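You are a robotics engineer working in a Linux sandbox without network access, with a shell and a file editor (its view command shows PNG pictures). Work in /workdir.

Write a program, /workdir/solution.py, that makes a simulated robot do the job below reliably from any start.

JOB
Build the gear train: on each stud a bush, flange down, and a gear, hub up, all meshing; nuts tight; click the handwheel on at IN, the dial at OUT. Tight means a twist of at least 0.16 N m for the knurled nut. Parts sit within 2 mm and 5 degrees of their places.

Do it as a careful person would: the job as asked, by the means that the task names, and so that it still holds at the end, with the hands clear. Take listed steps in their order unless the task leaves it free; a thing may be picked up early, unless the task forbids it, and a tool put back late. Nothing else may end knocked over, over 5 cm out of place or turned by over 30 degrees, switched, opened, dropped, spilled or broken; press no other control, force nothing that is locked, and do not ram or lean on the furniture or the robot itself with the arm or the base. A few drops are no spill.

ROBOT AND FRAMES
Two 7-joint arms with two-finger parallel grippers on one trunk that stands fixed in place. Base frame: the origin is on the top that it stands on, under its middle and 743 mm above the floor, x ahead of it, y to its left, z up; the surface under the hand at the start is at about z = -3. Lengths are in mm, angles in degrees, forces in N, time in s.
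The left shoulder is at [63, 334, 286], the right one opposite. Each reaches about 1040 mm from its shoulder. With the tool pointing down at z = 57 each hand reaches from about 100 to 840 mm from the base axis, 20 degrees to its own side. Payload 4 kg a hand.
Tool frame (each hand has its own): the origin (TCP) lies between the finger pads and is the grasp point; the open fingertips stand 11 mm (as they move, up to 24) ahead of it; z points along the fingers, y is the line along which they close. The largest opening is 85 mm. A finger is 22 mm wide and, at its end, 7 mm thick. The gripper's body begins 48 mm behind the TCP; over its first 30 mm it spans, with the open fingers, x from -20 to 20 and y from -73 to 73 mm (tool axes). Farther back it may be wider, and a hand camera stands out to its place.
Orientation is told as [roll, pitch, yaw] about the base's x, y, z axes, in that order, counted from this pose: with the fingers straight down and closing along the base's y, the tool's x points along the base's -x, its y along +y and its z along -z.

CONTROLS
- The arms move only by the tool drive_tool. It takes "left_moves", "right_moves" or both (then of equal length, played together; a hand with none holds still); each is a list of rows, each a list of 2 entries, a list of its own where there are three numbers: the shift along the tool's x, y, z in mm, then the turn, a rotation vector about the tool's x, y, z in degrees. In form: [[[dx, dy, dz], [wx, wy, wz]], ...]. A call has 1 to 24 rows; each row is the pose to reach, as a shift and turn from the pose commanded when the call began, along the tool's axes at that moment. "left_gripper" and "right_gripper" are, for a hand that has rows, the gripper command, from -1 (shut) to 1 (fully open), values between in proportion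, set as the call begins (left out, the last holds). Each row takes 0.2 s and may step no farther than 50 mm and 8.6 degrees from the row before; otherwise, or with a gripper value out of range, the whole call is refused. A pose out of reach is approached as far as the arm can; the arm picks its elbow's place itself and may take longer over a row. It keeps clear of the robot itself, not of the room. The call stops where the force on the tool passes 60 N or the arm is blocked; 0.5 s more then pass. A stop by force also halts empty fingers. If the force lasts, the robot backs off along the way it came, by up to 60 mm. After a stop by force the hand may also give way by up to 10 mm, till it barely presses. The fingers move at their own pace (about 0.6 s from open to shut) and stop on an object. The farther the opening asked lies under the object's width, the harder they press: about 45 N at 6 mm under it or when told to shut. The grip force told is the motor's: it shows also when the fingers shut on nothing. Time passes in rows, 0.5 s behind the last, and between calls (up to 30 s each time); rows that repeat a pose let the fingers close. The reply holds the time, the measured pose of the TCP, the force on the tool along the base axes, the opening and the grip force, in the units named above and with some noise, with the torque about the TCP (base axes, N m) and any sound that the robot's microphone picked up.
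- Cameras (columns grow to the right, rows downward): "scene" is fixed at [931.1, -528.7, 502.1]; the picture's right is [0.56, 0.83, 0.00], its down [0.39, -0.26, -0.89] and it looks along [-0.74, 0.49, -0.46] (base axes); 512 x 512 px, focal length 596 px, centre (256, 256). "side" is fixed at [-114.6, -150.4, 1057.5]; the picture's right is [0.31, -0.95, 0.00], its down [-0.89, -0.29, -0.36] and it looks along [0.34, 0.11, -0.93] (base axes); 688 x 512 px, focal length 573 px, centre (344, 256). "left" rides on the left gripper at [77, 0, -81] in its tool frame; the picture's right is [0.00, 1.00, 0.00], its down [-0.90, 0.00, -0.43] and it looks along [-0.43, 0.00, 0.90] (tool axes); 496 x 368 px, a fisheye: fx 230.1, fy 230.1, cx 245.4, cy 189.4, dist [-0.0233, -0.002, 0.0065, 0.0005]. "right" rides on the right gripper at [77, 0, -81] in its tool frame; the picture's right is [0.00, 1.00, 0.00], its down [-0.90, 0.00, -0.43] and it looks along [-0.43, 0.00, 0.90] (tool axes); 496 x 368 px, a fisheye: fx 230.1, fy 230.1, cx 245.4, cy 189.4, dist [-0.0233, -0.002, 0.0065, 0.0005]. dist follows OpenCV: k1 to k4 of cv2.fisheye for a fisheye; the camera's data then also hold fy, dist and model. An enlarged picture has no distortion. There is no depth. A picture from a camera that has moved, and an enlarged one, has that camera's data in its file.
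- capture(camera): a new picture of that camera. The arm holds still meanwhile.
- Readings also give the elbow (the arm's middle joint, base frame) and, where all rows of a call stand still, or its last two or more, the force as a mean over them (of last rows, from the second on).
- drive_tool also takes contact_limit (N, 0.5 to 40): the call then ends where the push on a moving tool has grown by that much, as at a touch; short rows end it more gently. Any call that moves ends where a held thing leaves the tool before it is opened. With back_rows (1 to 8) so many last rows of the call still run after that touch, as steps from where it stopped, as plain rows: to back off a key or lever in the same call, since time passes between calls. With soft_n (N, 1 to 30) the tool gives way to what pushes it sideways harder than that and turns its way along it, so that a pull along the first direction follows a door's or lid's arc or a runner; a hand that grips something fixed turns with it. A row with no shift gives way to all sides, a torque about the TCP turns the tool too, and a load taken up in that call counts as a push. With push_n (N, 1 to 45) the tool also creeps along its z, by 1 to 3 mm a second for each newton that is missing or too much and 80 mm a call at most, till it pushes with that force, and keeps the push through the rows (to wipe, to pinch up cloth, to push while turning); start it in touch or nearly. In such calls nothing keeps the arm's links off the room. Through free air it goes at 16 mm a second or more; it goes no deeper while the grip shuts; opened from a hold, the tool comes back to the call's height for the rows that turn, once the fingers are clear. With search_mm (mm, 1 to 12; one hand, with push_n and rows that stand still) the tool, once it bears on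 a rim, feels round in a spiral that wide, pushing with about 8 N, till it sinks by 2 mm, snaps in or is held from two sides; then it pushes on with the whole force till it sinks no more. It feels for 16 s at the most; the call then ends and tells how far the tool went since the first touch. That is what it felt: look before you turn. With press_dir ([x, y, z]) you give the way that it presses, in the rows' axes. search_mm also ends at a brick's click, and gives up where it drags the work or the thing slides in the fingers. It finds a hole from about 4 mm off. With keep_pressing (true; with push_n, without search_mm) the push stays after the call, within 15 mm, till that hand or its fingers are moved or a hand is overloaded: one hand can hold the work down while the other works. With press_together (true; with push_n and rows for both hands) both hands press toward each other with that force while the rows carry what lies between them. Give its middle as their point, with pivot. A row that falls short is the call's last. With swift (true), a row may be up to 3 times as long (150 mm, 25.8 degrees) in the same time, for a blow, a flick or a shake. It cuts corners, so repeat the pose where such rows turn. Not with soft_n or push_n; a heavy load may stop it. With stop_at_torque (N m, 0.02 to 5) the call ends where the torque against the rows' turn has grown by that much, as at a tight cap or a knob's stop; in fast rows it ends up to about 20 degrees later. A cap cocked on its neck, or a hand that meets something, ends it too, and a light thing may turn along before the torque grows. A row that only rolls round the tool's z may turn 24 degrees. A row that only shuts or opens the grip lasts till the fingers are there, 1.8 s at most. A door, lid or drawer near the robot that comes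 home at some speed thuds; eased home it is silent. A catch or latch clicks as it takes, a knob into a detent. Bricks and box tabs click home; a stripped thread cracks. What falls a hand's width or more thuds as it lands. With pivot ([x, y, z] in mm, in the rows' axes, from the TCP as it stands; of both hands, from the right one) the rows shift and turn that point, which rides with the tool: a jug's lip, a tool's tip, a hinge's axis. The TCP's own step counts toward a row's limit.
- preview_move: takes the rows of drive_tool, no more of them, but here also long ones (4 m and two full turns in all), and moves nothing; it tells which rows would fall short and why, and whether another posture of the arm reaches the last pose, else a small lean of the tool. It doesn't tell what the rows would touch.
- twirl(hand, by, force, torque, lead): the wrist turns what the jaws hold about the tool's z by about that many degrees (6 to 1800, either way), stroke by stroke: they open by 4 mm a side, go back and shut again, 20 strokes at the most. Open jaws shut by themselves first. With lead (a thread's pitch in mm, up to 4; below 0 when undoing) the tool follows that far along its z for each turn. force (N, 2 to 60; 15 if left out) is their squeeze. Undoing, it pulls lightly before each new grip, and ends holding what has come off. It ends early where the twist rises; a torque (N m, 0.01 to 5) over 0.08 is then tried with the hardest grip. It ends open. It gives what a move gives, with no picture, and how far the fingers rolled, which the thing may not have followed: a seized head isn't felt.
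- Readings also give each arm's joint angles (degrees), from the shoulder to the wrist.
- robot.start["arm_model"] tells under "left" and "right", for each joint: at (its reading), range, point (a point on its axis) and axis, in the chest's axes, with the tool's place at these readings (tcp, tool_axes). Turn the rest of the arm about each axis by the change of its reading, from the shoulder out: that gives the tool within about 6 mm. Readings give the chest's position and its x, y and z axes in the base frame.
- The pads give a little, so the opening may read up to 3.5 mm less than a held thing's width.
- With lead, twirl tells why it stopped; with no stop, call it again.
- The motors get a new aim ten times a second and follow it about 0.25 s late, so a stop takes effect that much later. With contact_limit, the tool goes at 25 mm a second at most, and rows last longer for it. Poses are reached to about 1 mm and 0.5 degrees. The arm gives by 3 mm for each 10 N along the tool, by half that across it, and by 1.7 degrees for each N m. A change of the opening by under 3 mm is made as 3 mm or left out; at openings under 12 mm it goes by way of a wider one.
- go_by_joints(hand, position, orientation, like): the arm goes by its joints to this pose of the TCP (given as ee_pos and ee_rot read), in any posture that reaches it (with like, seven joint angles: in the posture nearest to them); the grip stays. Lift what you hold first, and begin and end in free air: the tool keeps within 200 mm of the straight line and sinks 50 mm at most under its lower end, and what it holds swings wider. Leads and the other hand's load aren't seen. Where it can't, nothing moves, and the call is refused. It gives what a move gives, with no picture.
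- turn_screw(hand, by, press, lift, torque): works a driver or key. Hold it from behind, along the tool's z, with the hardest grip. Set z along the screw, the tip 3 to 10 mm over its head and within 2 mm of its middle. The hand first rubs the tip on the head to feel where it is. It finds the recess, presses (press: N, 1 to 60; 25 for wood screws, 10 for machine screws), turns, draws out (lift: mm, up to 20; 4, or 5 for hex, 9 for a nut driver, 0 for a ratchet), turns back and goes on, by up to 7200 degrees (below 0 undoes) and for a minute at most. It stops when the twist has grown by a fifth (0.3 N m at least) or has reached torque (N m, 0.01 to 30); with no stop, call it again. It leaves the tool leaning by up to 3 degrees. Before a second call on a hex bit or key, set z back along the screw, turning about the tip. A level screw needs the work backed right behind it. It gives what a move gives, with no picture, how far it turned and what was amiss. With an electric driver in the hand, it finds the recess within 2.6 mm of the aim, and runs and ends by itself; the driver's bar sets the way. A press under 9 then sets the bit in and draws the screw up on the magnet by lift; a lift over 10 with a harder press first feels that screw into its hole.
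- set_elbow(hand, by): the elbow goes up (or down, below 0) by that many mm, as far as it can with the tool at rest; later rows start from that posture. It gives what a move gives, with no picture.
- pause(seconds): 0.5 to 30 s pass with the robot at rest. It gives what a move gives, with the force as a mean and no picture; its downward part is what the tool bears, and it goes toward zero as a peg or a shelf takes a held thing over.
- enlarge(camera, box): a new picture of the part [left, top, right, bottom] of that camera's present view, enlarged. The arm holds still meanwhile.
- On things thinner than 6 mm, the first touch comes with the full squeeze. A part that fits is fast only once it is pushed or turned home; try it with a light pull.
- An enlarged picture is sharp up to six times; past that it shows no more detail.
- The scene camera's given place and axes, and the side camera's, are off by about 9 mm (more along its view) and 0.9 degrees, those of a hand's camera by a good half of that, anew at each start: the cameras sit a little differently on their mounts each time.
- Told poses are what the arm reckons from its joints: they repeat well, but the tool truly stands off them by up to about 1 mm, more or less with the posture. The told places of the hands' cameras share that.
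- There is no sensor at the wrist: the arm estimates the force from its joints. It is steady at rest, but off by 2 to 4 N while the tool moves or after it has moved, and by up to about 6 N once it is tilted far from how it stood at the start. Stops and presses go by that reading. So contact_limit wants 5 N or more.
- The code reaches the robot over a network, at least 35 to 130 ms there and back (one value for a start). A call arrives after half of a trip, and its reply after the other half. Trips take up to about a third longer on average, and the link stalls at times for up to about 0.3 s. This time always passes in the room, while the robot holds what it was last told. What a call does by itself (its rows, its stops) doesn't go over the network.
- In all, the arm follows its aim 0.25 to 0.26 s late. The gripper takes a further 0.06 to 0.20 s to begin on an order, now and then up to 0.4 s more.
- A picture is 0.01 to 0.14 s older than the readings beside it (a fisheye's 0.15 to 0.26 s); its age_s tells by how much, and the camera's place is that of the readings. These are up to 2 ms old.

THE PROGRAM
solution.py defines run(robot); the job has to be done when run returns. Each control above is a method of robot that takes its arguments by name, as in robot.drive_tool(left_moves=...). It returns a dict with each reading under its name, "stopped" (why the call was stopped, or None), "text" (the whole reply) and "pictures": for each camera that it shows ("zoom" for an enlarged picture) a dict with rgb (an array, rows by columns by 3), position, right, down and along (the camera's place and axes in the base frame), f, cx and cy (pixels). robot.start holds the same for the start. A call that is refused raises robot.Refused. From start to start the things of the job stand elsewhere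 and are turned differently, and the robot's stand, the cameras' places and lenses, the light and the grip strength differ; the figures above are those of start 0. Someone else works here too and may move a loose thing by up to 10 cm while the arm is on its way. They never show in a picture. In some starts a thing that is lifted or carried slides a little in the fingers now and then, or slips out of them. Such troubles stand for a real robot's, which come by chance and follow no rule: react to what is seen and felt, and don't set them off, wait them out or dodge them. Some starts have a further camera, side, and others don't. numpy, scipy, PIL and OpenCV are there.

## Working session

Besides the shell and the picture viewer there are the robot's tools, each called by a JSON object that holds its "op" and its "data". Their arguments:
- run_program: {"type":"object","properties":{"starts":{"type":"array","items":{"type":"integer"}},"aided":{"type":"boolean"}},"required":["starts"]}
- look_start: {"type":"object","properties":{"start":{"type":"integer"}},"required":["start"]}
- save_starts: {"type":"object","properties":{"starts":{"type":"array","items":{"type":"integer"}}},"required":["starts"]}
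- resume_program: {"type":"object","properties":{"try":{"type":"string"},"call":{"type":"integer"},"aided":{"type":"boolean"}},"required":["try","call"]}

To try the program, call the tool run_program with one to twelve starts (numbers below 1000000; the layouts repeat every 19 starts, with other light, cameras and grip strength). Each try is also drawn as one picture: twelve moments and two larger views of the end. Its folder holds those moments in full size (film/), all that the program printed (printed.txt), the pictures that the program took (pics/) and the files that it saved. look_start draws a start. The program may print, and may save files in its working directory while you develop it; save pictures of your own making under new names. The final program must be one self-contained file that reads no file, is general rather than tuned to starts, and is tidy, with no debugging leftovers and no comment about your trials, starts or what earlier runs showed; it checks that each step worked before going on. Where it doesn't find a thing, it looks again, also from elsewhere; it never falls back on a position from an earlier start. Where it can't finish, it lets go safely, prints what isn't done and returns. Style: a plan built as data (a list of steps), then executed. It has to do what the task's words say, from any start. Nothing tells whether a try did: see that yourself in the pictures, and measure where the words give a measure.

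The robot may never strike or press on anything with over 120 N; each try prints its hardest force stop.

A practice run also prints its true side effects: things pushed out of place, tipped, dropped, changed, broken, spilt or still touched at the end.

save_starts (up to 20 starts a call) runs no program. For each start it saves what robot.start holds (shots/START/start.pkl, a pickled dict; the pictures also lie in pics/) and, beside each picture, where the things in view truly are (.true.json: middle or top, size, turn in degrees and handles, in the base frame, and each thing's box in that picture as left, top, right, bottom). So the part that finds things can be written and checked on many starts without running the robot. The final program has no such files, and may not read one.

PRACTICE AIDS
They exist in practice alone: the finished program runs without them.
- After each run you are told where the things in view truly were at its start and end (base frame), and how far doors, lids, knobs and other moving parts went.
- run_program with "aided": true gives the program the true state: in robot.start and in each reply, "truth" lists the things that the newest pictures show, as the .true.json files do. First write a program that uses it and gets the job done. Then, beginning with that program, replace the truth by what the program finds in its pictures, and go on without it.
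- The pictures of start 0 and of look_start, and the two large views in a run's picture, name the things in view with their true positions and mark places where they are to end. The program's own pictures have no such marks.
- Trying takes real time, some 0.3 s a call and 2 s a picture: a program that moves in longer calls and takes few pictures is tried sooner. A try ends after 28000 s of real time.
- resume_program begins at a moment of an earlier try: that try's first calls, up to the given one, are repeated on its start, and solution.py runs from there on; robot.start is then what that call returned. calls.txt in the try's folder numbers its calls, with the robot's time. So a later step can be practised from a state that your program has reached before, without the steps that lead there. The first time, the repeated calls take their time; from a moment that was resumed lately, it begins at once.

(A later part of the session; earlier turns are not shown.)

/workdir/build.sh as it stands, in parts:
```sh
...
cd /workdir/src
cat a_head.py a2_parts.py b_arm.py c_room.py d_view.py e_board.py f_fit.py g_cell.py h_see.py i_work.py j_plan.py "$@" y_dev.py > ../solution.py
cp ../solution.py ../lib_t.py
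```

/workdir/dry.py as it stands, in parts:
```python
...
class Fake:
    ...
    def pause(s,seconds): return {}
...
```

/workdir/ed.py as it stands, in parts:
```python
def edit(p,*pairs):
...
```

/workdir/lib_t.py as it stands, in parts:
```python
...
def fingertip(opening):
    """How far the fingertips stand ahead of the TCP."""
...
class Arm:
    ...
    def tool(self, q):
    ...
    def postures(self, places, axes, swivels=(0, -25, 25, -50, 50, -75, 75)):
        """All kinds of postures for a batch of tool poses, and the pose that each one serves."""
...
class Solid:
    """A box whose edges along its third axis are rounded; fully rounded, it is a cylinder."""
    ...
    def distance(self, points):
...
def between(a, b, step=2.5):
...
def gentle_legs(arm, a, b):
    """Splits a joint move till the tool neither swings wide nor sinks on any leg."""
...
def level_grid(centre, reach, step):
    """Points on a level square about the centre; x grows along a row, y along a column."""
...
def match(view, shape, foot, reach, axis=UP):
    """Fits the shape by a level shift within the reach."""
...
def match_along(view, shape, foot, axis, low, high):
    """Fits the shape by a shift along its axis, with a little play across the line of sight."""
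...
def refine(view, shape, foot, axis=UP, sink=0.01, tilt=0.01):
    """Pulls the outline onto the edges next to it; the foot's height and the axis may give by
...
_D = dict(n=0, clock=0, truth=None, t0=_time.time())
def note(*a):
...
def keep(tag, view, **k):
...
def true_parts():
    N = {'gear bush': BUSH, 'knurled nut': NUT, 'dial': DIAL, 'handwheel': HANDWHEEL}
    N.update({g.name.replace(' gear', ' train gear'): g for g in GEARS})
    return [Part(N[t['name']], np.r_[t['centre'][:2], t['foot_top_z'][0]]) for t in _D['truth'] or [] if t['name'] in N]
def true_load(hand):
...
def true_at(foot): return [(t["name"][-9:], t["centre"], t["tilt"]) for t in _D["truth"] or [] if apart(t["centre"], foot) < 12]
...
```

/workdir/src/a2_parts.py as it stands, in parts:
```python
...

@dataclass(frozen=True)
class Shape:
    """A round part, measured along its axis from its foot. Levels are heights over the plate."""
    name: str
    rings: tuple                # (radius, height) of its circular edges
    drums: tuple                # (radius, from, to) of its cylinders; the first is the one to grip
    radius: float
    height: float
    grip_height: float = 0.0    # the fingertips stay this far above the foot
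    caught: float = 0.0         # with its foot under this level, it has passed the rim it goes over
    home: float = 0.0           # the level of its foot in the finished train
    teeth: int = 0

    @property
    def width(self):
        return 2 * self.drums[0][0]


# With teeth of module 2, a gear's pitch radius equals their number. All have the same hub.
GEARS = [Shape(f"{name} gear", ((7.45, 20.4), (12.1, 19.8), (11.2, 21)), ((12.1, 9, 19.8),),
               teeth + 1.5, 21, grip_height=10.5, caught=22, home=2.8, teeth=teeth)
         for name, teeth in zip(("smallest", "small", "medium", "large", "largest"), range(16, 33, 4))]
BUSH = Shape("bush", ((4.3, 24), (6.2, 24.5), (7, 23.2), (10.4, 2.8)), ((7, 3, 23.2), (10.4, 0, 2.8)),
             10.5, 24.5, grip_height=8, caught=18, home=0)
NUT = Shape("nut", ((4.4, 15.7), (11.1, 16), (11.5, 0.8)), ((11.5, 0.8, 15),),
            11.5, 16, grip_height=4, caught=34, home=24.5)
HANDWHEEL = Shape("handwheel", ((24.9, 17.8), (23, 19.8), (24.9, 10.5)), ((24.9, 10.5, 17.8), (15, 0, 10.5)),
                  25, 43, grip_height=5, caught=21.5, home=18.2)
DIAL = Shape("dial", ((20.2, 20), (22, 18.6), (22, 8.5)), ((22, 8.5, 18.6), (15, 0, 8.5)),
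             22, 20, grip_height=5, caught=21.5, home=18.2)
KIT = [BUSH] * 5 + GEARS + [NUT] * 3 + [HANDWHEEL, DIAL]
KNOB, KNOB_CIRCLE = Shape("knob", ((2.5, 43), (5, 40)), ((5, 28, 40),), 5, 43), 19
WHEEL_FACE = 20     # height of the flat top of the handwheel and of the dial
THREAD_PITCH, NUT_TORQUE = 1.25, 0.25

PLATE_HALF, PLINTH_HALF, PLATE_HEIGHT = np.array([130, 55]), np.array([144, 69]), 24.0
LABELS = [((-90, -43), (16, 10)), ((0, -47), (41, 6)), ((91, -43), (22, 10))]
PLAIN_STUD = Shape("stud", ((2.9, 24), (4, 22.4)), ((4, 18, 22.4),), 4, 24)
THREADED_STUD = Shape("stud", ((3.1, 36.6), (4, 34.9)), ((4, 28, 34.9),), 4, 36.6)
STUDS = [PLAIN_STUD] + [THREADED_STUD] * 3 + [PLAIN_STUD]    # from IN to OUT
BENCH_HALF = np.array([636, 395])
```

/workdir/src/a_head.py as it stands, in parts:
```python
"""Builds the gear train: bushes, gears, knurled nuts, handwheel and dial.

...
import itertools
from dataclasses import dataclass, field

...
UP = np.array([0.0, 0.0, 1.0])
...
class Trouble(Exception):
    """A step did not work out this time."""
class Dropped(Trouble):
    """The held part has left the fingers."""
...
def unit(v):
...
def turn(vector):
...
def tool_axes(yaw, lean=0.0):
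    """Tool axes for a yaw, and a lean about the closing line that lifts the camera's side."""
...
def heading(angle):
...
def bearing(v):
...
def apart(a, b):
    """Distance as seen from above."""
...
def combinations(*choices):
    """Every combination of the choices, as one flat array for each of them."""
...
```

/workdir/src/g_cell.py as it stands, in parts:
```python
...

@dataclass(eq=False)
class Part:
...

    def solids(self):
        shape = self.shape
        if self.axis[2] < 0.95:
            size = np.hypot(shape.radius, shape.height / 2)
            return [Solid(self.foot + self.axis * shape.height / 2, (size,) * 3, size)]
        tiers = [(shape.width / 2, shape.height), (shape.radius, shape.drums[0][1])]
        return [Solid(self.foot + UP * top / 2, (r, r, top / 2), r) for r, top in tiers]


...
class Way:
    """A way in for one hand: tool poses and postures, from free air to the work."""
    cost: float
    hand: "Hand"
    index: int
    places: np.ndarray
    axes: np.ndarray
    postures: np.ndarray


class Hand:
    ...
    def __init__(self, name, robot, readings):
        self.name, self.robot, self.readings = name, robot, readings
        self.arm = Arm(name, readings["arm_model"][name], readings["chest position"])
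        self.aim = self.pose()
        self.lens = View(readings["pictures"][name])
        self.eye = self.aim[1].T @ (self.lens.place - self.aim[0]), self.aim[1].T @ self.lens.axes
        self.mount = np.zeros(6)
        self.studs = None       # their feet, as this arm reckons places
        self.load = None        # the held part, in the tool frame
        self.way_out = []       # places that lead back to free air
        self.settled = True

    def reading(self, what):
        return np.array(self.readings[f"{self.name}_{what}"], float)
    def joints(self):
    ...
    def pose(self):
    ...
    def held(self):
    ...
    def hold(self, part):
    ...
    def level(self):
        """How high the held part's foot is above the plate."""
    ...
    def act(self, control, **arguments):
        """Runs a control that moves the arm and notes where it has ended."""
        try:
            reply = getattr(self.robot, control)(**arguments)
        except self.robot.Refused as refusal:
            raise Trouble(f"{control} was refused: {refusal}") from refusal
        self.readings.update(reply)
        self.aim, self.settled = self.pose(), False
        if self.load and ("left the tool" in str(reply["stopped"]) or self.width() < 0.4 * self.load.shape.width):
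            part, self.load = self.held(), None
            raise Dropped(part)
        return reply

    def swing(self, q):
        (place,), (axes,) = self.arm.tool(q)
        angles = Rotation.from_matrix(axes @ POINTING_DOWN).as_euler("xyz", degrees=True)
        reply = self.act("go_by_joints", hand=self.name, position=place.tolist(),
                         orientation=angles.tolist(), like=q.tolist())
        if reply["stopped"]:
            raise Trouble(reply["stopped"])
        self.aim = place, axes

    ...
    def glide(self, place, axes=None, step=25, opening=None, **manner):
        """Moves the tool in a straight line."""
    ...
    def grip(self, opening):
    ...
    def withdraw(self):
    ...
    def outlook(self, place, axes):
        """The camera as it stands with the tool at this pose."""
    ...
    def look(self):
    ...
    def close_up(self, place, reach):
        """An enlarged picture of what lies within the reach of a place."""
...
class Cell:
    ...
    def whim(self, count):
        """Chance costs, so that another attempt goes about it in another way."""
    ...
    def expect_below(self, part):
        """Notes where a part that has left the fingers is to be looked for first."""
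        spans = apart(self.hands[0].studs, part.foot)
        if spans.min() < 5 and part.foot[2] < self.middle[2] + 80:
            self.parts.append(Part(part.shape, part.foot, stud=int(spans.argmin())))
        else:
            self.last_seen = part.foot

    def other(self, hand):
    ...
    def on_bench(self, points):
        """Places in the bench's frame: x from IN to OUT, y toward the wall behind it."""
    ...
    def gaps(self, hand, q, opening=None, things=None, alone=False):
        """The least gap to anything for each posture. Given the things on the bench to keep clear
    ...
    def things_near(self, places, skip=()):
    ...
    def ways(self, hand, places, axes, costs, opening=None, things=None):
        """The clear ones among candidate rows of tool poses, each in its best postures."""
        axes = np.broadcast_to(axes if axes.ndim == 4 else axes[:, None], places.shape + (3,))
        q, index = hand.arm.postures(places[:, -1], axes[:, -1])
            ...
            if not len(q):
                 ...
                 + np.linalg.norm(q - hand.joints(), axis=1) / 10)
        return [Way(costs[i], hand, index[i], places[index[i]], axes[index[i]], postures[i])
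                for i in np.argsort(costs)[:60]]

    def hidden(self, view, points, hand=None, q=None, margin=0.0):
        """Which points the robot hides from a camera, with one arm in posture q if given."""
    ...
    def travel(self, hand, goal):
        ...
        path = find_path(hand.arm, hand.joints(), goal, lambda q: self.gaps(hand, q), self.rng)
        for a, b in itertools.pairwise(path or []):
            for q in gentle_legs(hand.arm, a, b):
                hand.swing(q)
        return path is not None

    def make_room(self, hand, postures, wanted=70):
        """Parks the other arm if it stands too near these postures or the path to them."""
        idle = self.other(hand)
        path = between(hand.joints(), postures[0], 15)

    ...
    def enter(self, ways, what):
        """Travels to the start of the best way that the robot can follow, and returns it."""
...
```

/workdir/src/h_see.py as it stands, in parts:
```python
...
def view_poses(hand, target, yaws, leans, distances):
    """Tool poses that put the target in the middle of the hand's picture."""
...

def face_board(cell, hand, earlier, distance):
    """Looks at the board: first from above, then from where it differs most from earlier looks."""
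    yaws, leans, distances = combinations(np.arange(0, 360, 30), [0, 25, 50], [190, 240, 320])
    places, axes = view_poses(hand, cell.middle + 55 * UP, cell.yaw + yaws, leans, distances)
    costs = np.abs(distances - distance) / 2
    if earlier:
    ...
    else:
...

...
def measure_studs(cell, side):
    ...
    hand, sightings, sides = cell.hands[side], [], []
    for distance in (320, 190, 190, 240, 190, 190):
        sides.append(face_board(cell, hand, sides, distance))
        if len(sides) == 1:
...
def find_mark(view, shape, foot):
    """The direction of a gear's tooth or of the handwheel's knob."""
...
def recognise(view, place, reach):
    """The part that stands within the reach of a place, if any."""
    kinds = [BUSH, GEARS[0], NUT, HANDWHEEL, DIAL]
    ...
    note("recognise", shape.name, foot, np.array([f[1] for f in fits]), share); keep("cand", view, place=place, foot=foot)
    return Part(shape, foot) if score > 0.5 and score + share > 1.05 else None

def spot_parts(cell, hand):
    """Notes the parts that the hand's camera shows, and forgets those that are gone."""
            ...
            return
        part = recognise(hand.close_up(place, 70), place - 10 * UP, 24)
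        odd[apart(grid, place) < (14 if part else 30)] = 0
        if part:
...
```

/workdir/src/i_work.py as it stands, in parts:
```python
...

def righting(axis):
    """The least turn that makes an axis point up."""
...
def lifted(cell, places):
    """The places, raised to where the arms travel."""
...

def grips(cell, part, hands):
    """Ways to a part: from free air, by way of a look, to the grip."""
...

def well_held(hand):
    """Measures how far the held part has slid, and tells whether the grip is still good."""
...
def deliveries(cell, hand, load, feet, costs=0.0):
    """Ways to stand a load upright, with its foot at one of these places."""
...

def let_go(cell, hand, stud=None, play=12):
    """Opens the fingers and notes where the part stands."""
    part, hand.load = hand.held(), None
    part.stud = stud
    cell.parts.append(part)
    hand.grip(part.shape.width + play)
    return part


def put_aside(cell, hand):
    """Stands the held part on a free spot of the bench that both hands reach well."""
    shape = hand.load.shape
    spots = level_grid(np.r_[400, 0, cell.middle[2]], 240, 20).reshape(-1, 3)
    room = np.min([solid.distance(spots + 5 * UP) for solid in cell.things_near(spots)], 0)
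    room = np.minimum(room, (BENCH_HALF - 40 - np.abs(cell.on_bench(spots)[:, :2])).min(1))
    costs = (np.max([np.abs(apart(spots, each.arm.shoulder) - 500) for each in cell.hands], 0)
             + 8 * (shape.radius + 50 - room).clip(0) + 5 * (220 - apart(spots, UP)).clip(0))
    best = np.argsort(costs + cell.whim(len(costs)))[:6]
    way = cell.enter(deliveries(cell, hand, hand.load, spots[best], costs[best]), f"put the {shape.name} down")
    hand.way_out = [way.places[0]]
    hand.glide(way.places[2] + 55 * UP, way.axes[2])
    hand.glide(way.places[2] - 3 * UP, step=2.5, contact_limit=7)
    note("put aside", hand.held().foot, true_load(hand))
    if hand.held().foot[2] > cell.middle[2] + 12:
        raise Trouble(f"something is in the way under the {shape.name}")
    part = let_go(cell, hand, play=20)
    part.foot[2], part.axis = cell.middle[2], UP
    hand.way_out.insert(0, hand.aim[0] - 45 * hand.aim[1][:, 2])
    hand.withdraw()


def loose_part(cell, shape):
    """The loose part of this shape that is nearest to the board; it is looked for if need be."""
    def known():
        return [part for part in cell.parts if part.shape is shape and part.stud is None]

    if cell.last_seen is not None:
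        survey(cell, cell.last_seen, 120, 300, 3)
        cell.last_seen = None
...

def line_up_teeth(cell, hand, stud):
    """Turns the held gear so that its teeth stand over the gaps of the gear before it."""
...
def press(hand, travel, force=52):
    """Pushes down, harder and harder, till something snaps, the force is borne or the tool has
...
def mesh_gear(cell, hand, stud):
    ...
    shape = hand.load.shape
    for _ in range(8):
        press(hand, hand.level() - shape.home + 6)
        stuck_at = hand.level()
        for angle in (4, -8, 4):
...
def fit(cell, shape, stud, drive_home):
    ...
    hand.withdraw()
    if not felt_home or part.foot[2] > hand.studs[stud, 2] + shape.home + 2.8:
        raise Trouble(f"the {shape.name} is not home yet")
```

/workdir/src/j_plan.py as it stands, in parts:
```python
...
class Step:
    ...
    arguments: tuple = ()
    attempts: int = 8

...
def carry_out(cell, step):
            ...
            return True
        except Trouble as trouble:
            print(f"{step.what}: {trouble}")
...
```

View /workdir/v/m.png

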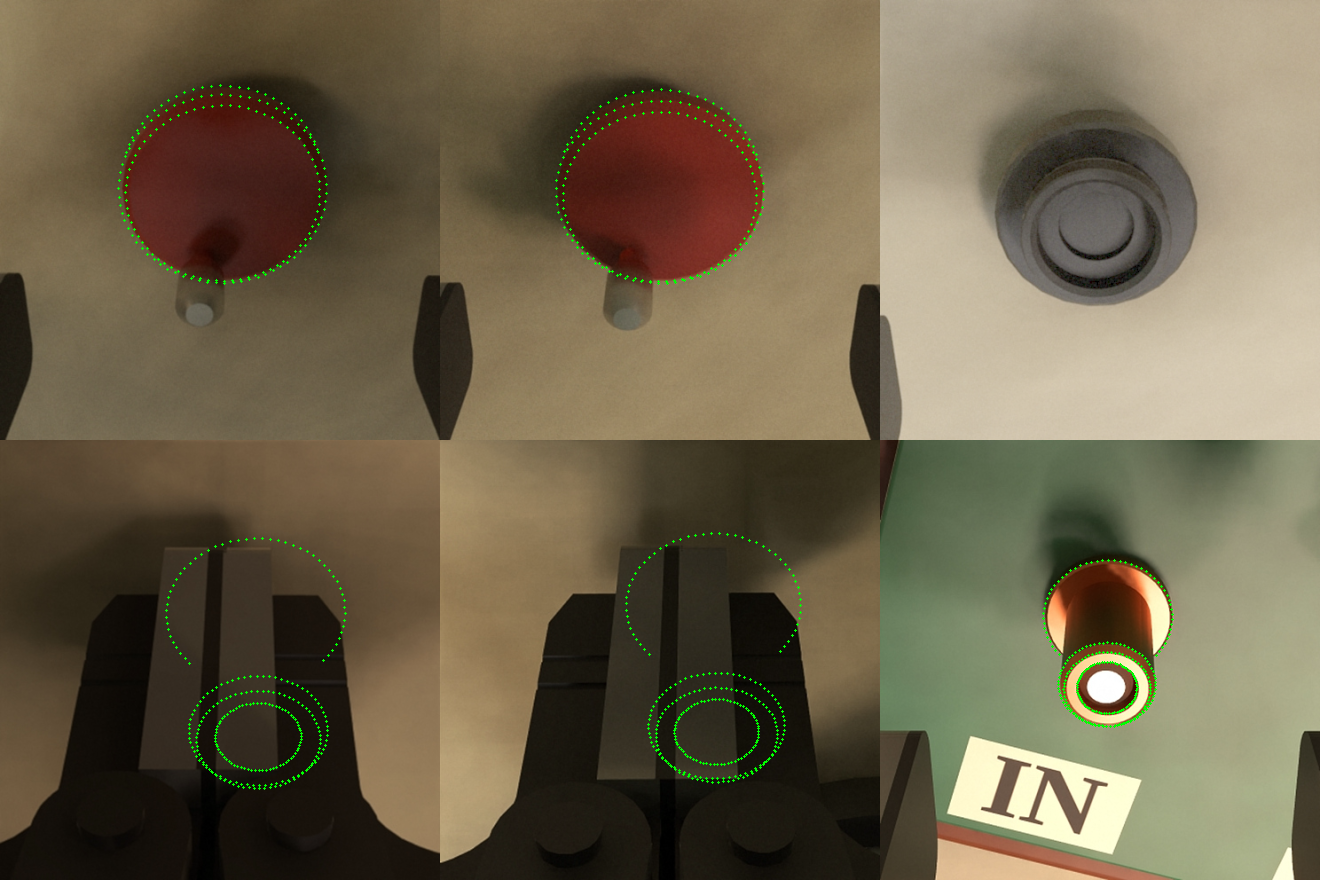

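```bash
cd /workdir && cp -r src src_v2 && python - <<'E'
from ed import edit
edit('a_head.py',("import dataclass, field","import dataclass, field, replace"))
s=open('src/a2_parts.py').read()
a=s.index('@dataclass'); b=s.index('KIT =')
s=s[:a]+'''@dataclass(frozen=True)
class Shape:
    """A round part, measured along its axis from its foot. Levels are heights over the plate."""
    name: str
    height: float
    rings: tuple                # (radius, height) of the circular edges that show from above
    drums: tuple                # (radius, from, to) of its smooth cylinders; the first is the one to grip
    tiers: tuple = ()           # (radius, from, to) of all its cylinders, roughly
    bores: tuple = ()           # (radius, height) of the circles on its two ends
    grip_height: float = 0.0    # the fingertips stay this far above the foot
    caught: float = 0.0         # with its foot under this level, it has passed the rim it goes over
    home: float = 0.0           # the level of its foot in the finished train
    teeth: int = 0

    @property
    def width(self):
        return 2 * self.drums[0][0]

    @property
    def radius(self):
        return max(self.tiers + self.drums)[0]

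    def depth(self, upness):
        """How far it reaches under its foot, given the upward part of its axis."""
        slant = np.sqrt(max(1 - upness ** 2, 0))
        return max(radius * slant - end * upness for radius, *ends in self.tiers for end in ends)

    def all_round(self):
        """A rougher model that holds from every side."""
        rims = tuple((radius, end) for radius, *ends in self.tiers for end in ends)
        return replace(self, rings=self.bores + rims, drums=self.tiers)


# With teeth of module 2, a gear's pitch radius equals their number. All have the same hub.
GEARS = [Shape(f"{name} gear", 21, rings=((7.45, 20.4), (12.1, 19.8), (11.2, 21)), drums=((12.1, 9, 19.8),),
               tiers=((teeth + 1, 0, 9), (12.1, 9, 21)), bores=((7.45, 0), (7.45, 21)),
               grip_height=10.5, caught=22, home=2.8, teeth=teeth)
         for name, teeth in zip(("smallest", "small", "medium", "large", "largest"), range(16, 33, 4))]
BUSH = Shape("bush", 24.5, rings=((4.3, 24), (6.2, 24.5), (7, 23.2), (10.4, 2.8)),
             drums=((7, 3, 23.2), (10.4, 0, 2.8)), tiers=((10.4, 0, 2.8), (7, 2.8, 24.3)),
             bores=((4.3, 0), (4.3, 24.3)), grip_height=8, caught=18, home=0)
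NUT = Shape("nut", 16, rings=((4.4, 15.7), (11.1, 16), (11.5, 0.8)), drums=((11.5, 0.8, 15),),
            tiers=((11.5, 0, 16),), bores=((4.4, 0), (4.4, 16)), grip_height=4, caught=34, home=24.5)
HANDWHEEL = Shape("handwheel", 43, rings=((24.9, 17.8), (23, 19.8), (24.9, 10.5)),
                  drums=((24.9, 10.5, 17.8), (15, 0, 10.5)), tiers=((15, 0, 10), (24.6, 10, 19.5)),
                  bores=((12.3, 0),), grip_height=5, caught=21.5, home=18.2)
DIAL = Shape("dial", 20, rings=((20.2, 20), (22, 18.6), (22, 8.5)), drums=((22, 8.5, 18.6), (15, 0, 8.5)),
             tiers=((15, 0, 8.5), (22, 8.5, 19.5)), bores=((12.3, 0), (20.2, 20)),
             grip_height=5, caught=21.5, home=18.2)
'''+s[b:]
open('src/a2_parts.py','w').write(s)
edit('a2_parts.py',('Shape("knob", ((2.5, 43), (5, 40)), ((5, 28, 40),), 5, 43)','Shape("knob", 43, rings=((2.5, 43), (5, 40)), drums=((5, 28, 40),))'),
('Shape("stud", ((2.9, 24), (4, 22.4)), ((4, 18, 22.4),), 4, 24)','Shape("stud", 24, rings=((2.9, 24), (4, 22.4)), drums=((4, 18, 22.4),))'),
('Shape("stud", ((3.1, 36.6), (4, 34.9)), ((4, 28, 34.9),), 4, 36.6)','Shape("stud", 36.6, rings=((3.1, 36.6), (4, 34.9)), drums=((4, 28, 34.9),))'))

edit('g_cell.py',
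('''    def solids(self):
        shape = self.shape
        if self.axis[2] < 0.95:
            size = np.hypot(shape.radius, shape.height / 2)
            return [Solid(self.foot + self.axis * shape.height / 2, (size,) * 3, size)]
''','''    def upright(self):
        return self.axis[2] > 0.99

    def middle(self):
        return self.foot + self.axis * self.shape.tiers[-1][2] / 2

    def bottom(self):
        return self.foot[2] - self.shape.depth(self.axis[2])

    def solids(self):
        shape = self.shape
        if not self.upright():
            size = np.hypot(shape.radius, shape.height / 2)
            return [Solid(self.middle(), (size,) * 3, size)]
'''),
('''    hand: "Hand"
    index: int
''','''    hand: "Hand"
    opening: float
'''),
("Way(costs[i], hand, index[i], places","Way(costs[i], hand, opening, places"),
('''        load = None
        if self.load:
            shape = self.load.shape
            load = [np.r_[self.load.foot + self.load.axis * shape.drums[0][2] * 0.6, shape.radius + 2]]
''','''        load = self.load and [np.r_[self.load.middle(), self.load.shape.radius + 2]]
'''),
('''        reply = self.act("go_by_joints", hand=self.name, position=place.tolist(),
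                         orientation=angles.tolist(), like=q.tolist())
''','''        reply = self.act("go_by_joints", hand=self.name, position=place.tolist(),
                         orientation=angles.tolist(), like=q.tolist())
'''),
('''        try:
            reply = getattr(self.robot, control)(**arguments)
        except self.robot.Refused as refusal:
            raise Trouble(f"{control} was refused: {refusal}") from refusal
''','''        reply = getattr(self.robot, control)(**arguments)
'''),
('''            part, self.load = self.held(), None
            raise Dropped(part)
''','''            part, self.load = self.held(), None
            self.grip(part.shape.width + 12)
            raise Dropped(part)
'''),
('''        for a, b in itertools.pairwise(path or []):
            for q in gentle_legs(hand.arm, a, b):
                hand.swing(q)
        return path is not None
''','''        try:
            for a, b in itertools.pairwise(path or []):
                for q in gentle_legs(hand.arm, a, b):
                    hand.swing(q)
        except self.robot.Refused:
            note("refused leg", hand.name, hand.joints(), q, hand.arm.tool([hand.joints(), q])[0].ravel(), self.gaps(hand, between(hand.joints(), q)).min())
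            return False
        return path is not None
'''),
("        if spans.min() < 5 and part.foot[2] < self.middle[2] + 80:","        if spans.min() < 5:"),
)
edit('j_plan.py',("        except Trouble as trouble:","        except (Trouble, cell.robot.Refused) as trouble:"),("attempts: int = 8","attempts: int = 10"))
edit('h_see.py',("    places, axes = view_poses(hand, cell.middle + 55 * UP, cell.yaw + yaws, leans, distances)\n",
"    places, axes = view_poses(hand, cell.middle + 55 * UP + aside * heading(cell.yaw),\n                              cell.yaw + yaws, leans, distances)\n"),
("def face_board(cell, hand, earlier, distance):","def face_board(cell, hand, earlier, distance, aside):"),
("    for distance in (320, 190, 190, 240, 190, 190):\n        sides.append(face_board(cell, hand, sides, distance))",
"    for stance in ((320, 0), (190, 0), (190, -70), (240, 70), (190, -70), (190, 70), (190, 0)):\n        sides.append(face_board(cell, hand, sides, *stance))"))
open('src/h_see.py','a').write('''def walk_round(cell, place):
    """Close views of a place, from sides as far apart as the arms allow."""
    views, sights = [], [-0.9 * UP]
    yaws, leans, distances = combinations(np.arange(0, 360, 20), [-25, -10, 10, 45, 60], [230, 300])
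    for _ in range(4):
        ways = []
        for hand in cell.hands:
            places, axes = view_poses(hand, place, yaws, leans, distances)
            likeness = np.max(axes @ hand.eye[1][:, 2] @ np.transpose(sights), 1)
            for way in cell.ways(hand, places[:, None], axes, 900 * likeness + cell.rng.uniform(0, 40, len(yaws))):
                if not cell.hidden(hand.outlook(way.places[0], way.axes[0]), place, hand, way.postures[0], 0.06):
                    ways.append(way)
        views.append(cell.enter(ways, "look at a part from the side").hand.close_up(place, 80))
        sights.append(unit(place - views[-1].place))
    return views


''')
s=open('src/i_work.py').read()
a=s.index('def grips('); b=s.index('def well_held')
s=s[:a]+'''def best_righting(axis):
    """The direction in the tool to turn upward when putting down a load with this axis, and the
    load's tilt then. One that would not fall on its foot goes on its head, to be gripped anew."""
    ups = tool_axes(0, np.arange(*LEANS))[:, 2]
    tilts = np.degrees(np.arccos(np.clip(ups @ axis, -1, 1)))
    best = tilts.argmin() if tilts.min() < 70 else tilts.argmax()
    return ups[best], tilts[best]


def standing_grips(part):
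    """Width, fingertip places, tool axes and drawbacks of the grips on an upright part."""
    yaws, leans = combinations(np.arange(0, 360, 15), [0, 15, -15, 30, -30, 45, 60] if part.stud is None else [0])
    axes = tool_axes(yaws, leans)
    edge = -np.clip(0.3 * leans, -6, 6)
    height = part.shape.grip_height + (11 - np.abs(edge)) * np.abs(axes[:, 2, 0])
    tips = part.foot + height[:, None] * part.axis - edge[:, None] * axes[:, :, 0]
    return part.shape.width, tips, axes, (leans != 0) + np.abs(leans) / 125


def tumbled_grips(part):
    """The same for a part on its side or on its head: the best grips let it be stood up."""
    yaws, leans = combinations(bearing(part.axis) + np.arange(0, 360, 12), [-30, -15, 0, 15, 30, 45, 60, 70])
    axes = tool_axes(yaws, leans)
    axes = axes[np.abs(part.axis @ axes)[:, 1] < 0.42]
    slender = part.shape is BUSH and part.axis[2] > -0.7
    radius, low, high = (BUSH.width / 2, BUSH.height / 2, BUSH.height) if slender else max(part.shape.tiers)
    tips = part.foot + part.axis * (low + high) / 2 + 8 * axes[:, :, 2]
    tips[:, 2] = np.maximum(tips[:, 2], part.bottom() + 2 + 11 * np.abs(axes[:, 2, 0]))
    tilts = np.array([best_righting(axis)[1] for axis in part.axis @ axes])
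    drawbacks = tilts.clip(15, 120) / 30 + np.abs(axes[:, 2, 0]) / 2 + 4 * np.abs(part.axis @ axes)[:, 1]
    return 2 * radius, tips, axes, drawbacks


def grips(cell, part, hands):
    """Ways to a part: from free air, by way of a look, to the grip."""
    width, tips, axes, drawbacks = standing_grips(part) if part.upright() else tumbled_grips(part)
    places = tips[:, None] - (fingertip(width) + np.c_[[120, 55, 25, 0]]) * axes[:, None, :, 2]
    places[:, 0] = lifted(cell, places[:, 0])
    things = cell.things_near(part.foot, [other for other in cell.parts if apart(other.foot, part.foot) < 6])
    for stud, foot in zip(STUDS, cell.hands[0].studs):
        things += Part(stud, foot).solids() if 6 < apart(foot, part.foot) < 200 else []
    ways = []
    for hand, play in itertools.product(cell.hands, (20, 7)):
        if play == 20 or not any(way.hand is hand for way in ways):
            costs = 250 / (1 + cell.attempt) * (drawbacks + (hand not in hands) + (play < 20))
            ways += cell.ways(hand, places, axes, costs + cell.whim(len(costs)), min(width + play, 85), things)
    return ways


def sight(cell, hand, part):
    """Looks at a part again and tells how far it is from where it was thought to be."""
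    shape = part.shape
    view = hand.close_up(part.foot + 0.6 * shape.height * part.axis, shape.radius + 22)
    if part.stud is not None:
        seen, (foot, score) = shape, match_along(view, shape, hand.studs[part.stud], UP, shape.home - 3, 42)
        note("on stud", shape.name, foot - hand.studs[part.stud], score, true_at(foot)); keep("done", view, foot=foot, name=shape.name, stud=hand.studs[part.stud])
    elif part.upright():
        seen, foot, score, _ = recognise(view, part.foot, 14)
    else:
        seen, (foot, score) = shape, (part.foot, 1)
        keep("tumbled", view, foot=part.foot, axis=part.axis, name=shape.name)
    if score < 0.36 or seen is not shape:
        cell.parts.remove(part)
        cell.last_seen = part.foot
        raise Trouble(f"the {shape.name} is not where it was")
    shift, part.foot, part.mark = foot - part.foot, foot, find_mark(view, shape, foot)
    return shift


def grasp(cell, part, hands):
    """Grips a part; if that can be, with one of these hands and from straight above."""
    shape = part.shape
    way = cell.enter(grips(cell, part, hands), f"the {shape.name}")
    hand = way.hand
    note("take", shape.name, hand.name, part.foot, "lean", np.degrees(np.arcsin(way.axes[0, 2, 0])), way.cost)
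    hand.glide(way.places[1], way.axes[1], opening=max(way.opening, shape.width + 20))
    hand.way_out = [way.places[0]]
    places = way.places + sight(cell, hand, part)
    hand.way_out.insert(0, places[1])
    hand.glide(places[1], opening=way.opening)
    if hand.glide(places[3], step=5, contact_limit=10)["stopped"] and np.linalg.norm(hand.aim[0] - places[3]) > 3:
        hand.withdraw()
        spot_parts(cell, hand)
        raise Trouble(f"the fingers met something on their way to the {shape.name}")
    hand.grip(0)
    cell.parts.remove(part)
    good = abs(hand.width() + 1 - shape.width) < 3.5 if part.upright() else hand.width() > 0.6 * shape.width
    if good and part.upright() and part.stud is None:
        view = hand.close_up(part.foot + 14 * part.axis, shape.width / 2 + 16)
        foot, score = match(view, shape, part.foot, 5, part.axis)
        part.foot, good = refine(view, shape, foot, part.axis)[0], score > 0.3
        keep("grip", view, foot=part.foot, pose=hand.pose(), name=shape.name); note("grip score", score)
    note("gripped", hand.width(), (part.foot - hand.pose()[0]) @ hand.pose()[1], "true", true_load(hand))
    if not good:
        hand.grip(way.opening)
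        cell.last_seen = part.foot
        raise Trouble(f"the fingers did not get hold of the {shape.name}")
    hand.hold(part)
    hand.way_out[0] = places[1] + 20 * (1 + way.axes[0, 2, 2]) * UP
    return hand


'''+s[b:]
a=s.index('def put_aside('); b=s.index('def loose_part')
s=s[:a]+'''def put_aside(cell, hand):
    """Puts the held part, as upright as can be, on a free spot that both hands reach well."""
    shape, opening = hand.load.shape, hand.width() + 20
    spots = level_grid(np.r_[400, 0, cell.middle[2]], 280, 20).reshape(-1, 3)
    room = np.min([solid.distance(spots + 5 * UP) for solid in cell.things_near(spots)], 0)
    room = np.minimum(room, (BENCH_HALF - 40 - np.abs(cell.on_bench(spots)[:, :2])).min(1))
    costs = (np.max([np.abs(apart(spots, each.arm.shoulder) - 500) for each in cell.hands], 0)
             + 8 * (shape.radius + 50 - room).clip(0) + 5 * (220 - apart(spots, UP)).clip(0))
    best = np.argsort(costs + cell.whim(len(costs)))[:16]
    up, tilt = best_righting(hand.load.axis)
    stand = Part(shape, hand.load.foot - up * shape.depth(up @ hand.load.axis), up)
    way = cell.enter(deliveries(cell, hand, stand, spots[best], costs[best]), f"put the {shape.name} down")
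    hand.way_out = [way.places[0]]
    hand.glide(way.places[2] + 55 * UP, way.axes[2])
    hand.glide(way.places[2] - 2 * UP, step=2.5, contact_limit=7)
    note("put aside", tilt, hand.held().foot, hand.held().bottom() - cell.middle[2], true_load(hand))
    if hand.held().bottom() > cell.middle[2] + 0.6 * shape.height:
        raise Trouble(f"something is in the way under the {shape.name}")
    part, hand.load = hand.held(), None
    hand.grip(opening)
    if tilt < 20:
        cell.parts.append(Part(shape, np.r_[part.foot[:2], cell.middle[2]]))
    else:
        cell.last_seen = part.foot
    hand.way_out.insert(0, hand.aim[0] - 45 * hand.aim[1][:, 2])
    hand.withdraw()


'''+s[b:]
s=s.replace('''def righting(axis):''','''LEANS = -45, 71     # within these, neither the camera nor the wrist meets the bench


def righting(axis):''')
open('src/i_work.py','w').write(s)
edit('i_work.py',
('''def let_go(cell, hand, stud=None, play=12):
    """Opens the fingers and notes where the part stands."""
    part, hand.load = hand.held(), None
    part.stud = stud
    cell.parts.append(part)
    hand.grip(part.shape.width + play)
    return part


''',''),
('''def line_up_teeth(''','''def let_go(cell, hand, stud):
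    """Opens the fingers and notes that the part is on its stud."""
    part, hand.load = replace(hand.held(), axis=UP, stud=stud), None
    cell.parts.append(part)
    hand.grip(part.shape.width + 12)
    return part


def line_up_teeth('''),
('''    for _ in range(8):
        press(hand, hand.level() - shape.home + 6)
''','''    for force in (36, 40, 44, 48, 48, 50, 52, 52):
        press(hand, hand.level() - shape.home + 6, force)
'''),
("shape.home + 2.8:","shape.home + 4.5:"))
edit('h_see.py',
('''    """The part that stands within the reach of a place, if any."""''','''    """The shape that best fits a part standing near the place: its foot, score and share."""'''),
("    return Part(shape, foot) if score > 0.5 and score + share > 1.05 else None","    return shape, foot, score, share"),
("        part = recognise(hand.close_up(place, 70), place - 10 * UP, 24)\n","        shape, foot, score, share = recognise(hand.close_up(place, 70), place - 10 * UP, 24)\n        part = Part(shape, foot) if score > 0.5 and score + share > 1.05 else None\n"))
E
cat > src/x_tumble.py <<'E'


def true_of(name, near):
    T = [t for t in _D['truth'] if t['name'] == name]
    return min(T, key=lambda t: apart(t['centre'], near)) if T else None
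NAMES = {BUSH: 'gear bush', NUT: 'knurled nut', DIAL: 'dial', HANDWHEEL: 'handwheel', **{g: g.name.replace(' gear', ' train gear') for g in GEARS}}
def tumble(cell, shape, lean, to, on_board=None):
    global standing_grips, best_righting
    keep_s, keep_b = standing_grips, best_righting
    def forced(part):
        axes = tool_axes(np.arange(0, 360, 15), lean)
        height = part.shape.grip_height + 5 * np.abs(axes[:, 2, 0])
        return part.shape.width, part.foot + height[:, None] * UP + 6 * axes[:, :, 0] + 4 * axes[:, :, 2] * [1, 1, 0], axes, np.zeros(24)
    try:
        standing_grips = forced
        hand = next((h for h in cell.hands if h.load), None)
        if not hand:
            P = [p for p in cell.parts if p.shape is shape and p.stud is None and p.upright()]
            hand = grasp(cell, min(P, key=lambda p: apart(p.foot, [450, 0])), cell.hands); hand.withdraw()
        best_righting = lambda axis: (tool_axes(0, to)[2], 99)
        if on_board is None: put_aside(cell, hand)
        else:
            up = tool_axes(0, to)[2]
            spot = cell.middle + turn(cell.yaw * UP) @ on_board
            way = cell.enter(deliveries(cell, hand, Part(shape, hand.load.middle(), up), spot[None]), 'board')
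            hand.way_out = [way.places[0]]; hand.glide(way.places[2], way.axes[2]); hand.load = None; hand.grip(85); hand.withdraw(); cell.last_seen = spot
    except Trouble as e:
        note('tumble trouble', e)
        if cell.attempt == 0 and not isinstance(e, Dropped): raise
        for h in cell.hands: h.withdraw()
        return
    finally: standing_grips, best_righting = keep_s, keep_b
    cell.robot.pause(seconds=3); hand.look()
    t = true_of(NAMES[shape], cell.last_seen); cell.last_seen = None
    note('tumbled', t)
    if not t: return
    c = np.array(t['centre']); cell.parts.append(Part(shape, c - 10 * heading(0), heading(0)))
    place = c + cell.rng.normal(0, 5, 3)
    for k, v in enumerate(walk_round(cell, place)): keep(f'round{k}', v, place=place, name=shape.name, t=true_of(NAMES[shape], c), bench=cell.middle[2])
PLAN = PLAN[:8] + PLAN[10:12] + [Step(f'tumble {a[0].name}', tumble, a, 3) for a in [
    (DIAL, 70, -45), (HANDWHEEL, 70, -45), (GEARS[4], 70, -45), (GEARS[1], 70, -45), (BUSH, 60, -30), (NUT, 60, -30),
    (BUSH, 60, -20, [10, -28, 55]), (NUT, 60, -25, [-60, -35, 60]), (GEARS[2], 60, -30, [65, -10, 95])]]
E
./build.sh x_tumble.py && python t_dry.py 0 7 4
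```

```text
Traceback (most recent call last):
  File "/workdir/t_dry.py", line 26, in <module>
    for k in sys.argv[2:]: go(int(k),int(sys.argv[1]))
                           ~~^^^^^^^^^^^^^^^^^^^^^^^^^
  File "/workdir/t_dry.py", line 22, in go
    if not carry_out(cell,Step(st.what,fit,(sh,stud,lambda *a:True),4)):
           ~~~~~~~~~^^^^^^^^^^^^^^^^^^^^^^^^^^^^^^^^^^^^^^^^^^^^^^^^^^^
  File "/workdir/lib_t.py", line 1554, in carry_out
    step.action(cell, *step.arguments)
    ~~~~~~~~~~~^^^^^^^^^^^^^^^^^^^^^^^
  File "/workdir/lib_t.py", line 1509, in fit
    hand = grasp(cell, part, cell.hands) if part else start_on(cell, shape, stud)
                                                      ~~~~~~~~^^^^^^^^^^^^^^^^^^^
  File "/workdir/lib_t.py", line 1398, in start_on
    hand, offset = fetch(cell, shape, stud), 0.0
                   ~~~~~^^^^^^^^^^^^^^^^^^^
  File "/workdir/lib_t.py", line 1355, in fetch
    able = [hand for hand in cell.hands if to_stud(hand, model)]
                                           ~~~~~~~^^^^^^^^^^^^^
  File "/workdir/lib_t.py", line 1352, in to_stud
    return deliveries(cell, hand, load, hand.studs[[stud]] + shape.home * UP)
                                        ~~~~~~~~~~^^^^^^^^
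IndexError: index 70 is out of bounds for axis 0 with size 5
```

```bash
cd /workdir && ls && wc -l src/*.py && cat build.sh && cat src/a_head.py src/a2_parts.py
```

```text
base0.py
boards.pkl
build.sh
devlib.py
dry.py
ed.py
exp_head.py
lib_t.py
mont.py
mount4.npy
pics
res.py
runs
shots
show_truth.py
solution.py
src
src_v1
src_v2
start0
t1.py
t_along.py
t_bench.py
t_board.py
t_cal.py
t_cand.py
t_dry.py
t_gear.py
t_phase.py
t_prof.py
t_reach.py
t_show.py
v
   64 src/a2_parts.py
   72 src/a_head.py
  131 src/b_arm.py
  100 src/c_room.py
   59 src/d_view.py
   26 src/e_board.py
  111 src/f_fit.py
  321 src/g_cell.py
  278 src/h_see.py
  360 src/i_work.py
   46 src/j_plan.py
   54 src/x_exp1.py
   15 src/x_exp2.py
   35 src/x_exp3.py
   42 src/x_tumble.py
   61 src/y_dev.py
 1775 total
#!/bin/bash
cd /workdir/src
cat a_head.py a2_parts.py b_arm.py c_room.py d_view.py e_board.py f_fit.py g_cell.py h_see.py i_work.py j_plan.py "$@" y_dev.py > ../solution.py
cp ../solution.py ../lib_t.py
"""Builds the gear train: bushes, gears, knurled nuts, handwheel and dial.

Lengths are in mm, angles in degrees, places in the base frame unless told otherwise.
"""
import itertools
from dataclasses import dataclass, field, replace

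import cv2
import numpy as np
from scipy import ndimage
from scipy.optimize import least_squares
from scipy.spatial.transform import Rotation

UP = np.array([0.0, 0.0, 1.0])
POINTING_DOWN = np.diag([-1.0, 1.0, -1.0])


class Trouble(Exception):
    """A step did not work out this time."""


class Dropped(Trouble):
    """The held part has left the fingers."""

    def __init__(self, part):
        super().__init__(f"the {part.shape.name} is not in the fingers any more")
        self.part = part


# ---------------------------------------------------------------- geometry

def unit(v):
    return v / (np.linalg.norm(v, axis=-1, keepdims=True) + 1e-12)


def turn(vector):
    return Rotation.from_rotvec(vector, degrees=True).as_matrix()


def turn_vector(matrix):
    return Rotation.from_matrix(matrix).as_rotvec(degrees=True)


def apply(matrices, vectors):
    return (matrices @ np.asarray(vectors, float)[..., None])[..., 0]


def tool_axes(yaw, lean=0.0):
    """Tool axes for a yaw, and a lean about the closing line that lifts the camera's side."""
    yaw, lean = np.broadcast_arrays(np.asarray(yaw, float), np.asarray(lean, float))
    return turn(yaw[..., None] * UP) @ turn(lean[..., None] * [0, 1, 0]) @ POINTING_DOWN


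def heading(angle):
    angle = np.radians(angle)
    return np.stack([np.cos(angle), np.sin(angle), np.zeros_like(angle)], -1)


def bearing(v):
    return np.degrees(np.arctan2(v[..., 1], v[..., 0]))


def apart(a, b):
    """Distance as seen from above."""
    return np.linalg.norm(np.asarray(a)[..., :2] - np.asarray(b)[..., :2], axis=-1)


def combinations(*choices):
    """Every combination of the choices, as one flat array for each of them."""
    return [grid.ravel() for grid in np.meshgrid(*choices, indexing="ij")]


# ---------------------------------------------------------------- the kit

@dataclass(frozen=True)
class Shape:
    """A round part, measured along its axis from its foot. Levels are heights over the plate."""
    name: str
    height: float
    rings: tuple                # (radius, height) of the circular edges that show from above
    drums: tuple                # (radius, from, to) of its smooth cylinders; the first is the one to grip
    tiers: tuple = ()           # (radius, from, to) of all its cylinders, roughly
    bores: tuple = ()           # (radius, height) of the circles on its two ends
    grip_height: float = 0.0    # the fingertips stay this far above the foot
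    caught: float = 0.0         # with its foot under this level, it has passed the rim it goes over
    home: float = 0.0           # the level of its foot in the finished train
    teeth: int = 0

    @property
    def width(self):
        return 2 * self.drums[0][0]

    @property
    def radius(self):
        return max(self.tiers + self.drums)[0]

    def depth(self, upness):
        """How far it reaches under its foot, given the upward part of its axis."""
        slant = np.sqrt(max(1 - upness ** 2, 0))
        return max(radius * slant - end * upness for radius, *ends in self.tiers for end in ends)

    def all_round(self):
        """A rougher model that holds from every side."""
        rims = tuple((radius, end) for radius, *ends in self.tiers for end in ends)
        return replace(self, rings=self.bores + rims, drums=self.tiers)


# With teeth of module 2, a gear's pitch radius equals their number. All have the same hub.
GEARS = [Shape(f"{name} gear", 21, rings=((7.45, 20.4), (12.1, 19.8), (11.2, 21)), drums=((12.1, 9, 19.8),),
               tiers=((teeth + 1, 0, 9), (12.1, 9, 21)), bores=((7.45, 0), (7.45, 21)),
               grip_height=10.5, caught=22, home=2.8, teeth=teeth)
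         for name, teeth in zip(("smallest", "small", "medium", "large", "largest"), range(16, 33, 4))]
BUSH = Shape("bush", 24.5, rings=((4.3, 24), (6.2, 24.5), (7, 23.2), (10.4, 2.8)),
             drums=((7, 3, 23.2), (10.4, 0, 2.8)), tiers=((10.4, 0, 2.8), (7, 2.8, 24.3)),
             bores=((4.3, 0), (4.3, 24.3)), grip_height=8, caught=18, home=0)
NUT = Shape("nut", 16, rings=((4.4, 15.7), (11.1, 16), (11.5, 0.8)), drums=((11.5, 0.8, 15),),
            tiers=((11.5, 0, 16),), bores=((4.4, 0), (4.4, 16)), grip_height=4, caught=34, home=24.5)
HANDWHEEL = Shape("handwheel", 43, rings=((24.9, 17.8), (23, 19.8), (24.9, 10.5)),
                  drums=((24.9, 10.5, 17.8), (15, 0, 10.5)), tiers=((15, 0, 10), (24.6, 10, 19.5)),
                  bores=((12.3, 0),), grip_height=5, caught=21.5, home=18.2)
DIAL = Shape("dial", 20, rings=((20.2, 20), (22, 18.6), (22, 8.5)), drums=((22, 8.5, 18.6), (15, 0, 8.5)),
             tiers=((15, 0, 8.5), (22, 8.5, 19.5)), bores=((12.3, 0), (20.2, 20)),
             grip_height=5, caught=21.5, home=18.2)
KIT = [BUSH] * 5 + GEARS + [NUT] * 3 + [HANDWHEEL, DIAL]
KNOB, KNOB_CIRCLE = Shape("knob", 43, rings=((2.5, 43), (5, 40)), drums=((5, 28, 40),)), 19
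WHEEL_FACE = 20     # height of the flat top of the handwheel and of the dial
THREAD_PITCH, NUT_TORQUE = 1.25, 0.25

PLATE_HALF, PLINTH_HALF, PLATE_HEIGHT = np.array([130, 55]), np.array([144, 69]), 24.0
LABELS = [((-90, -43), (16, 10)), ((0, -47), (41, 6)), ((91, -43), (22, 10))]
PLAIN_STUD = Shape("stud", 24, rings=((2.9, 24), (4, 22.4)), drums=((4, 18, 22.4),))
THREADED_STUD = Shape("stud", 36.6, rings=((3.1, 36.6), (4, 34.9)), drums=((4, 28, 34.9),))
STUDS = [PLAIN_STUD] + [THREADED_STUD] * 3 + [PLAIN_STUD]    # from IN to OUT
BENCH_HALF = np.array([636, 395])
```

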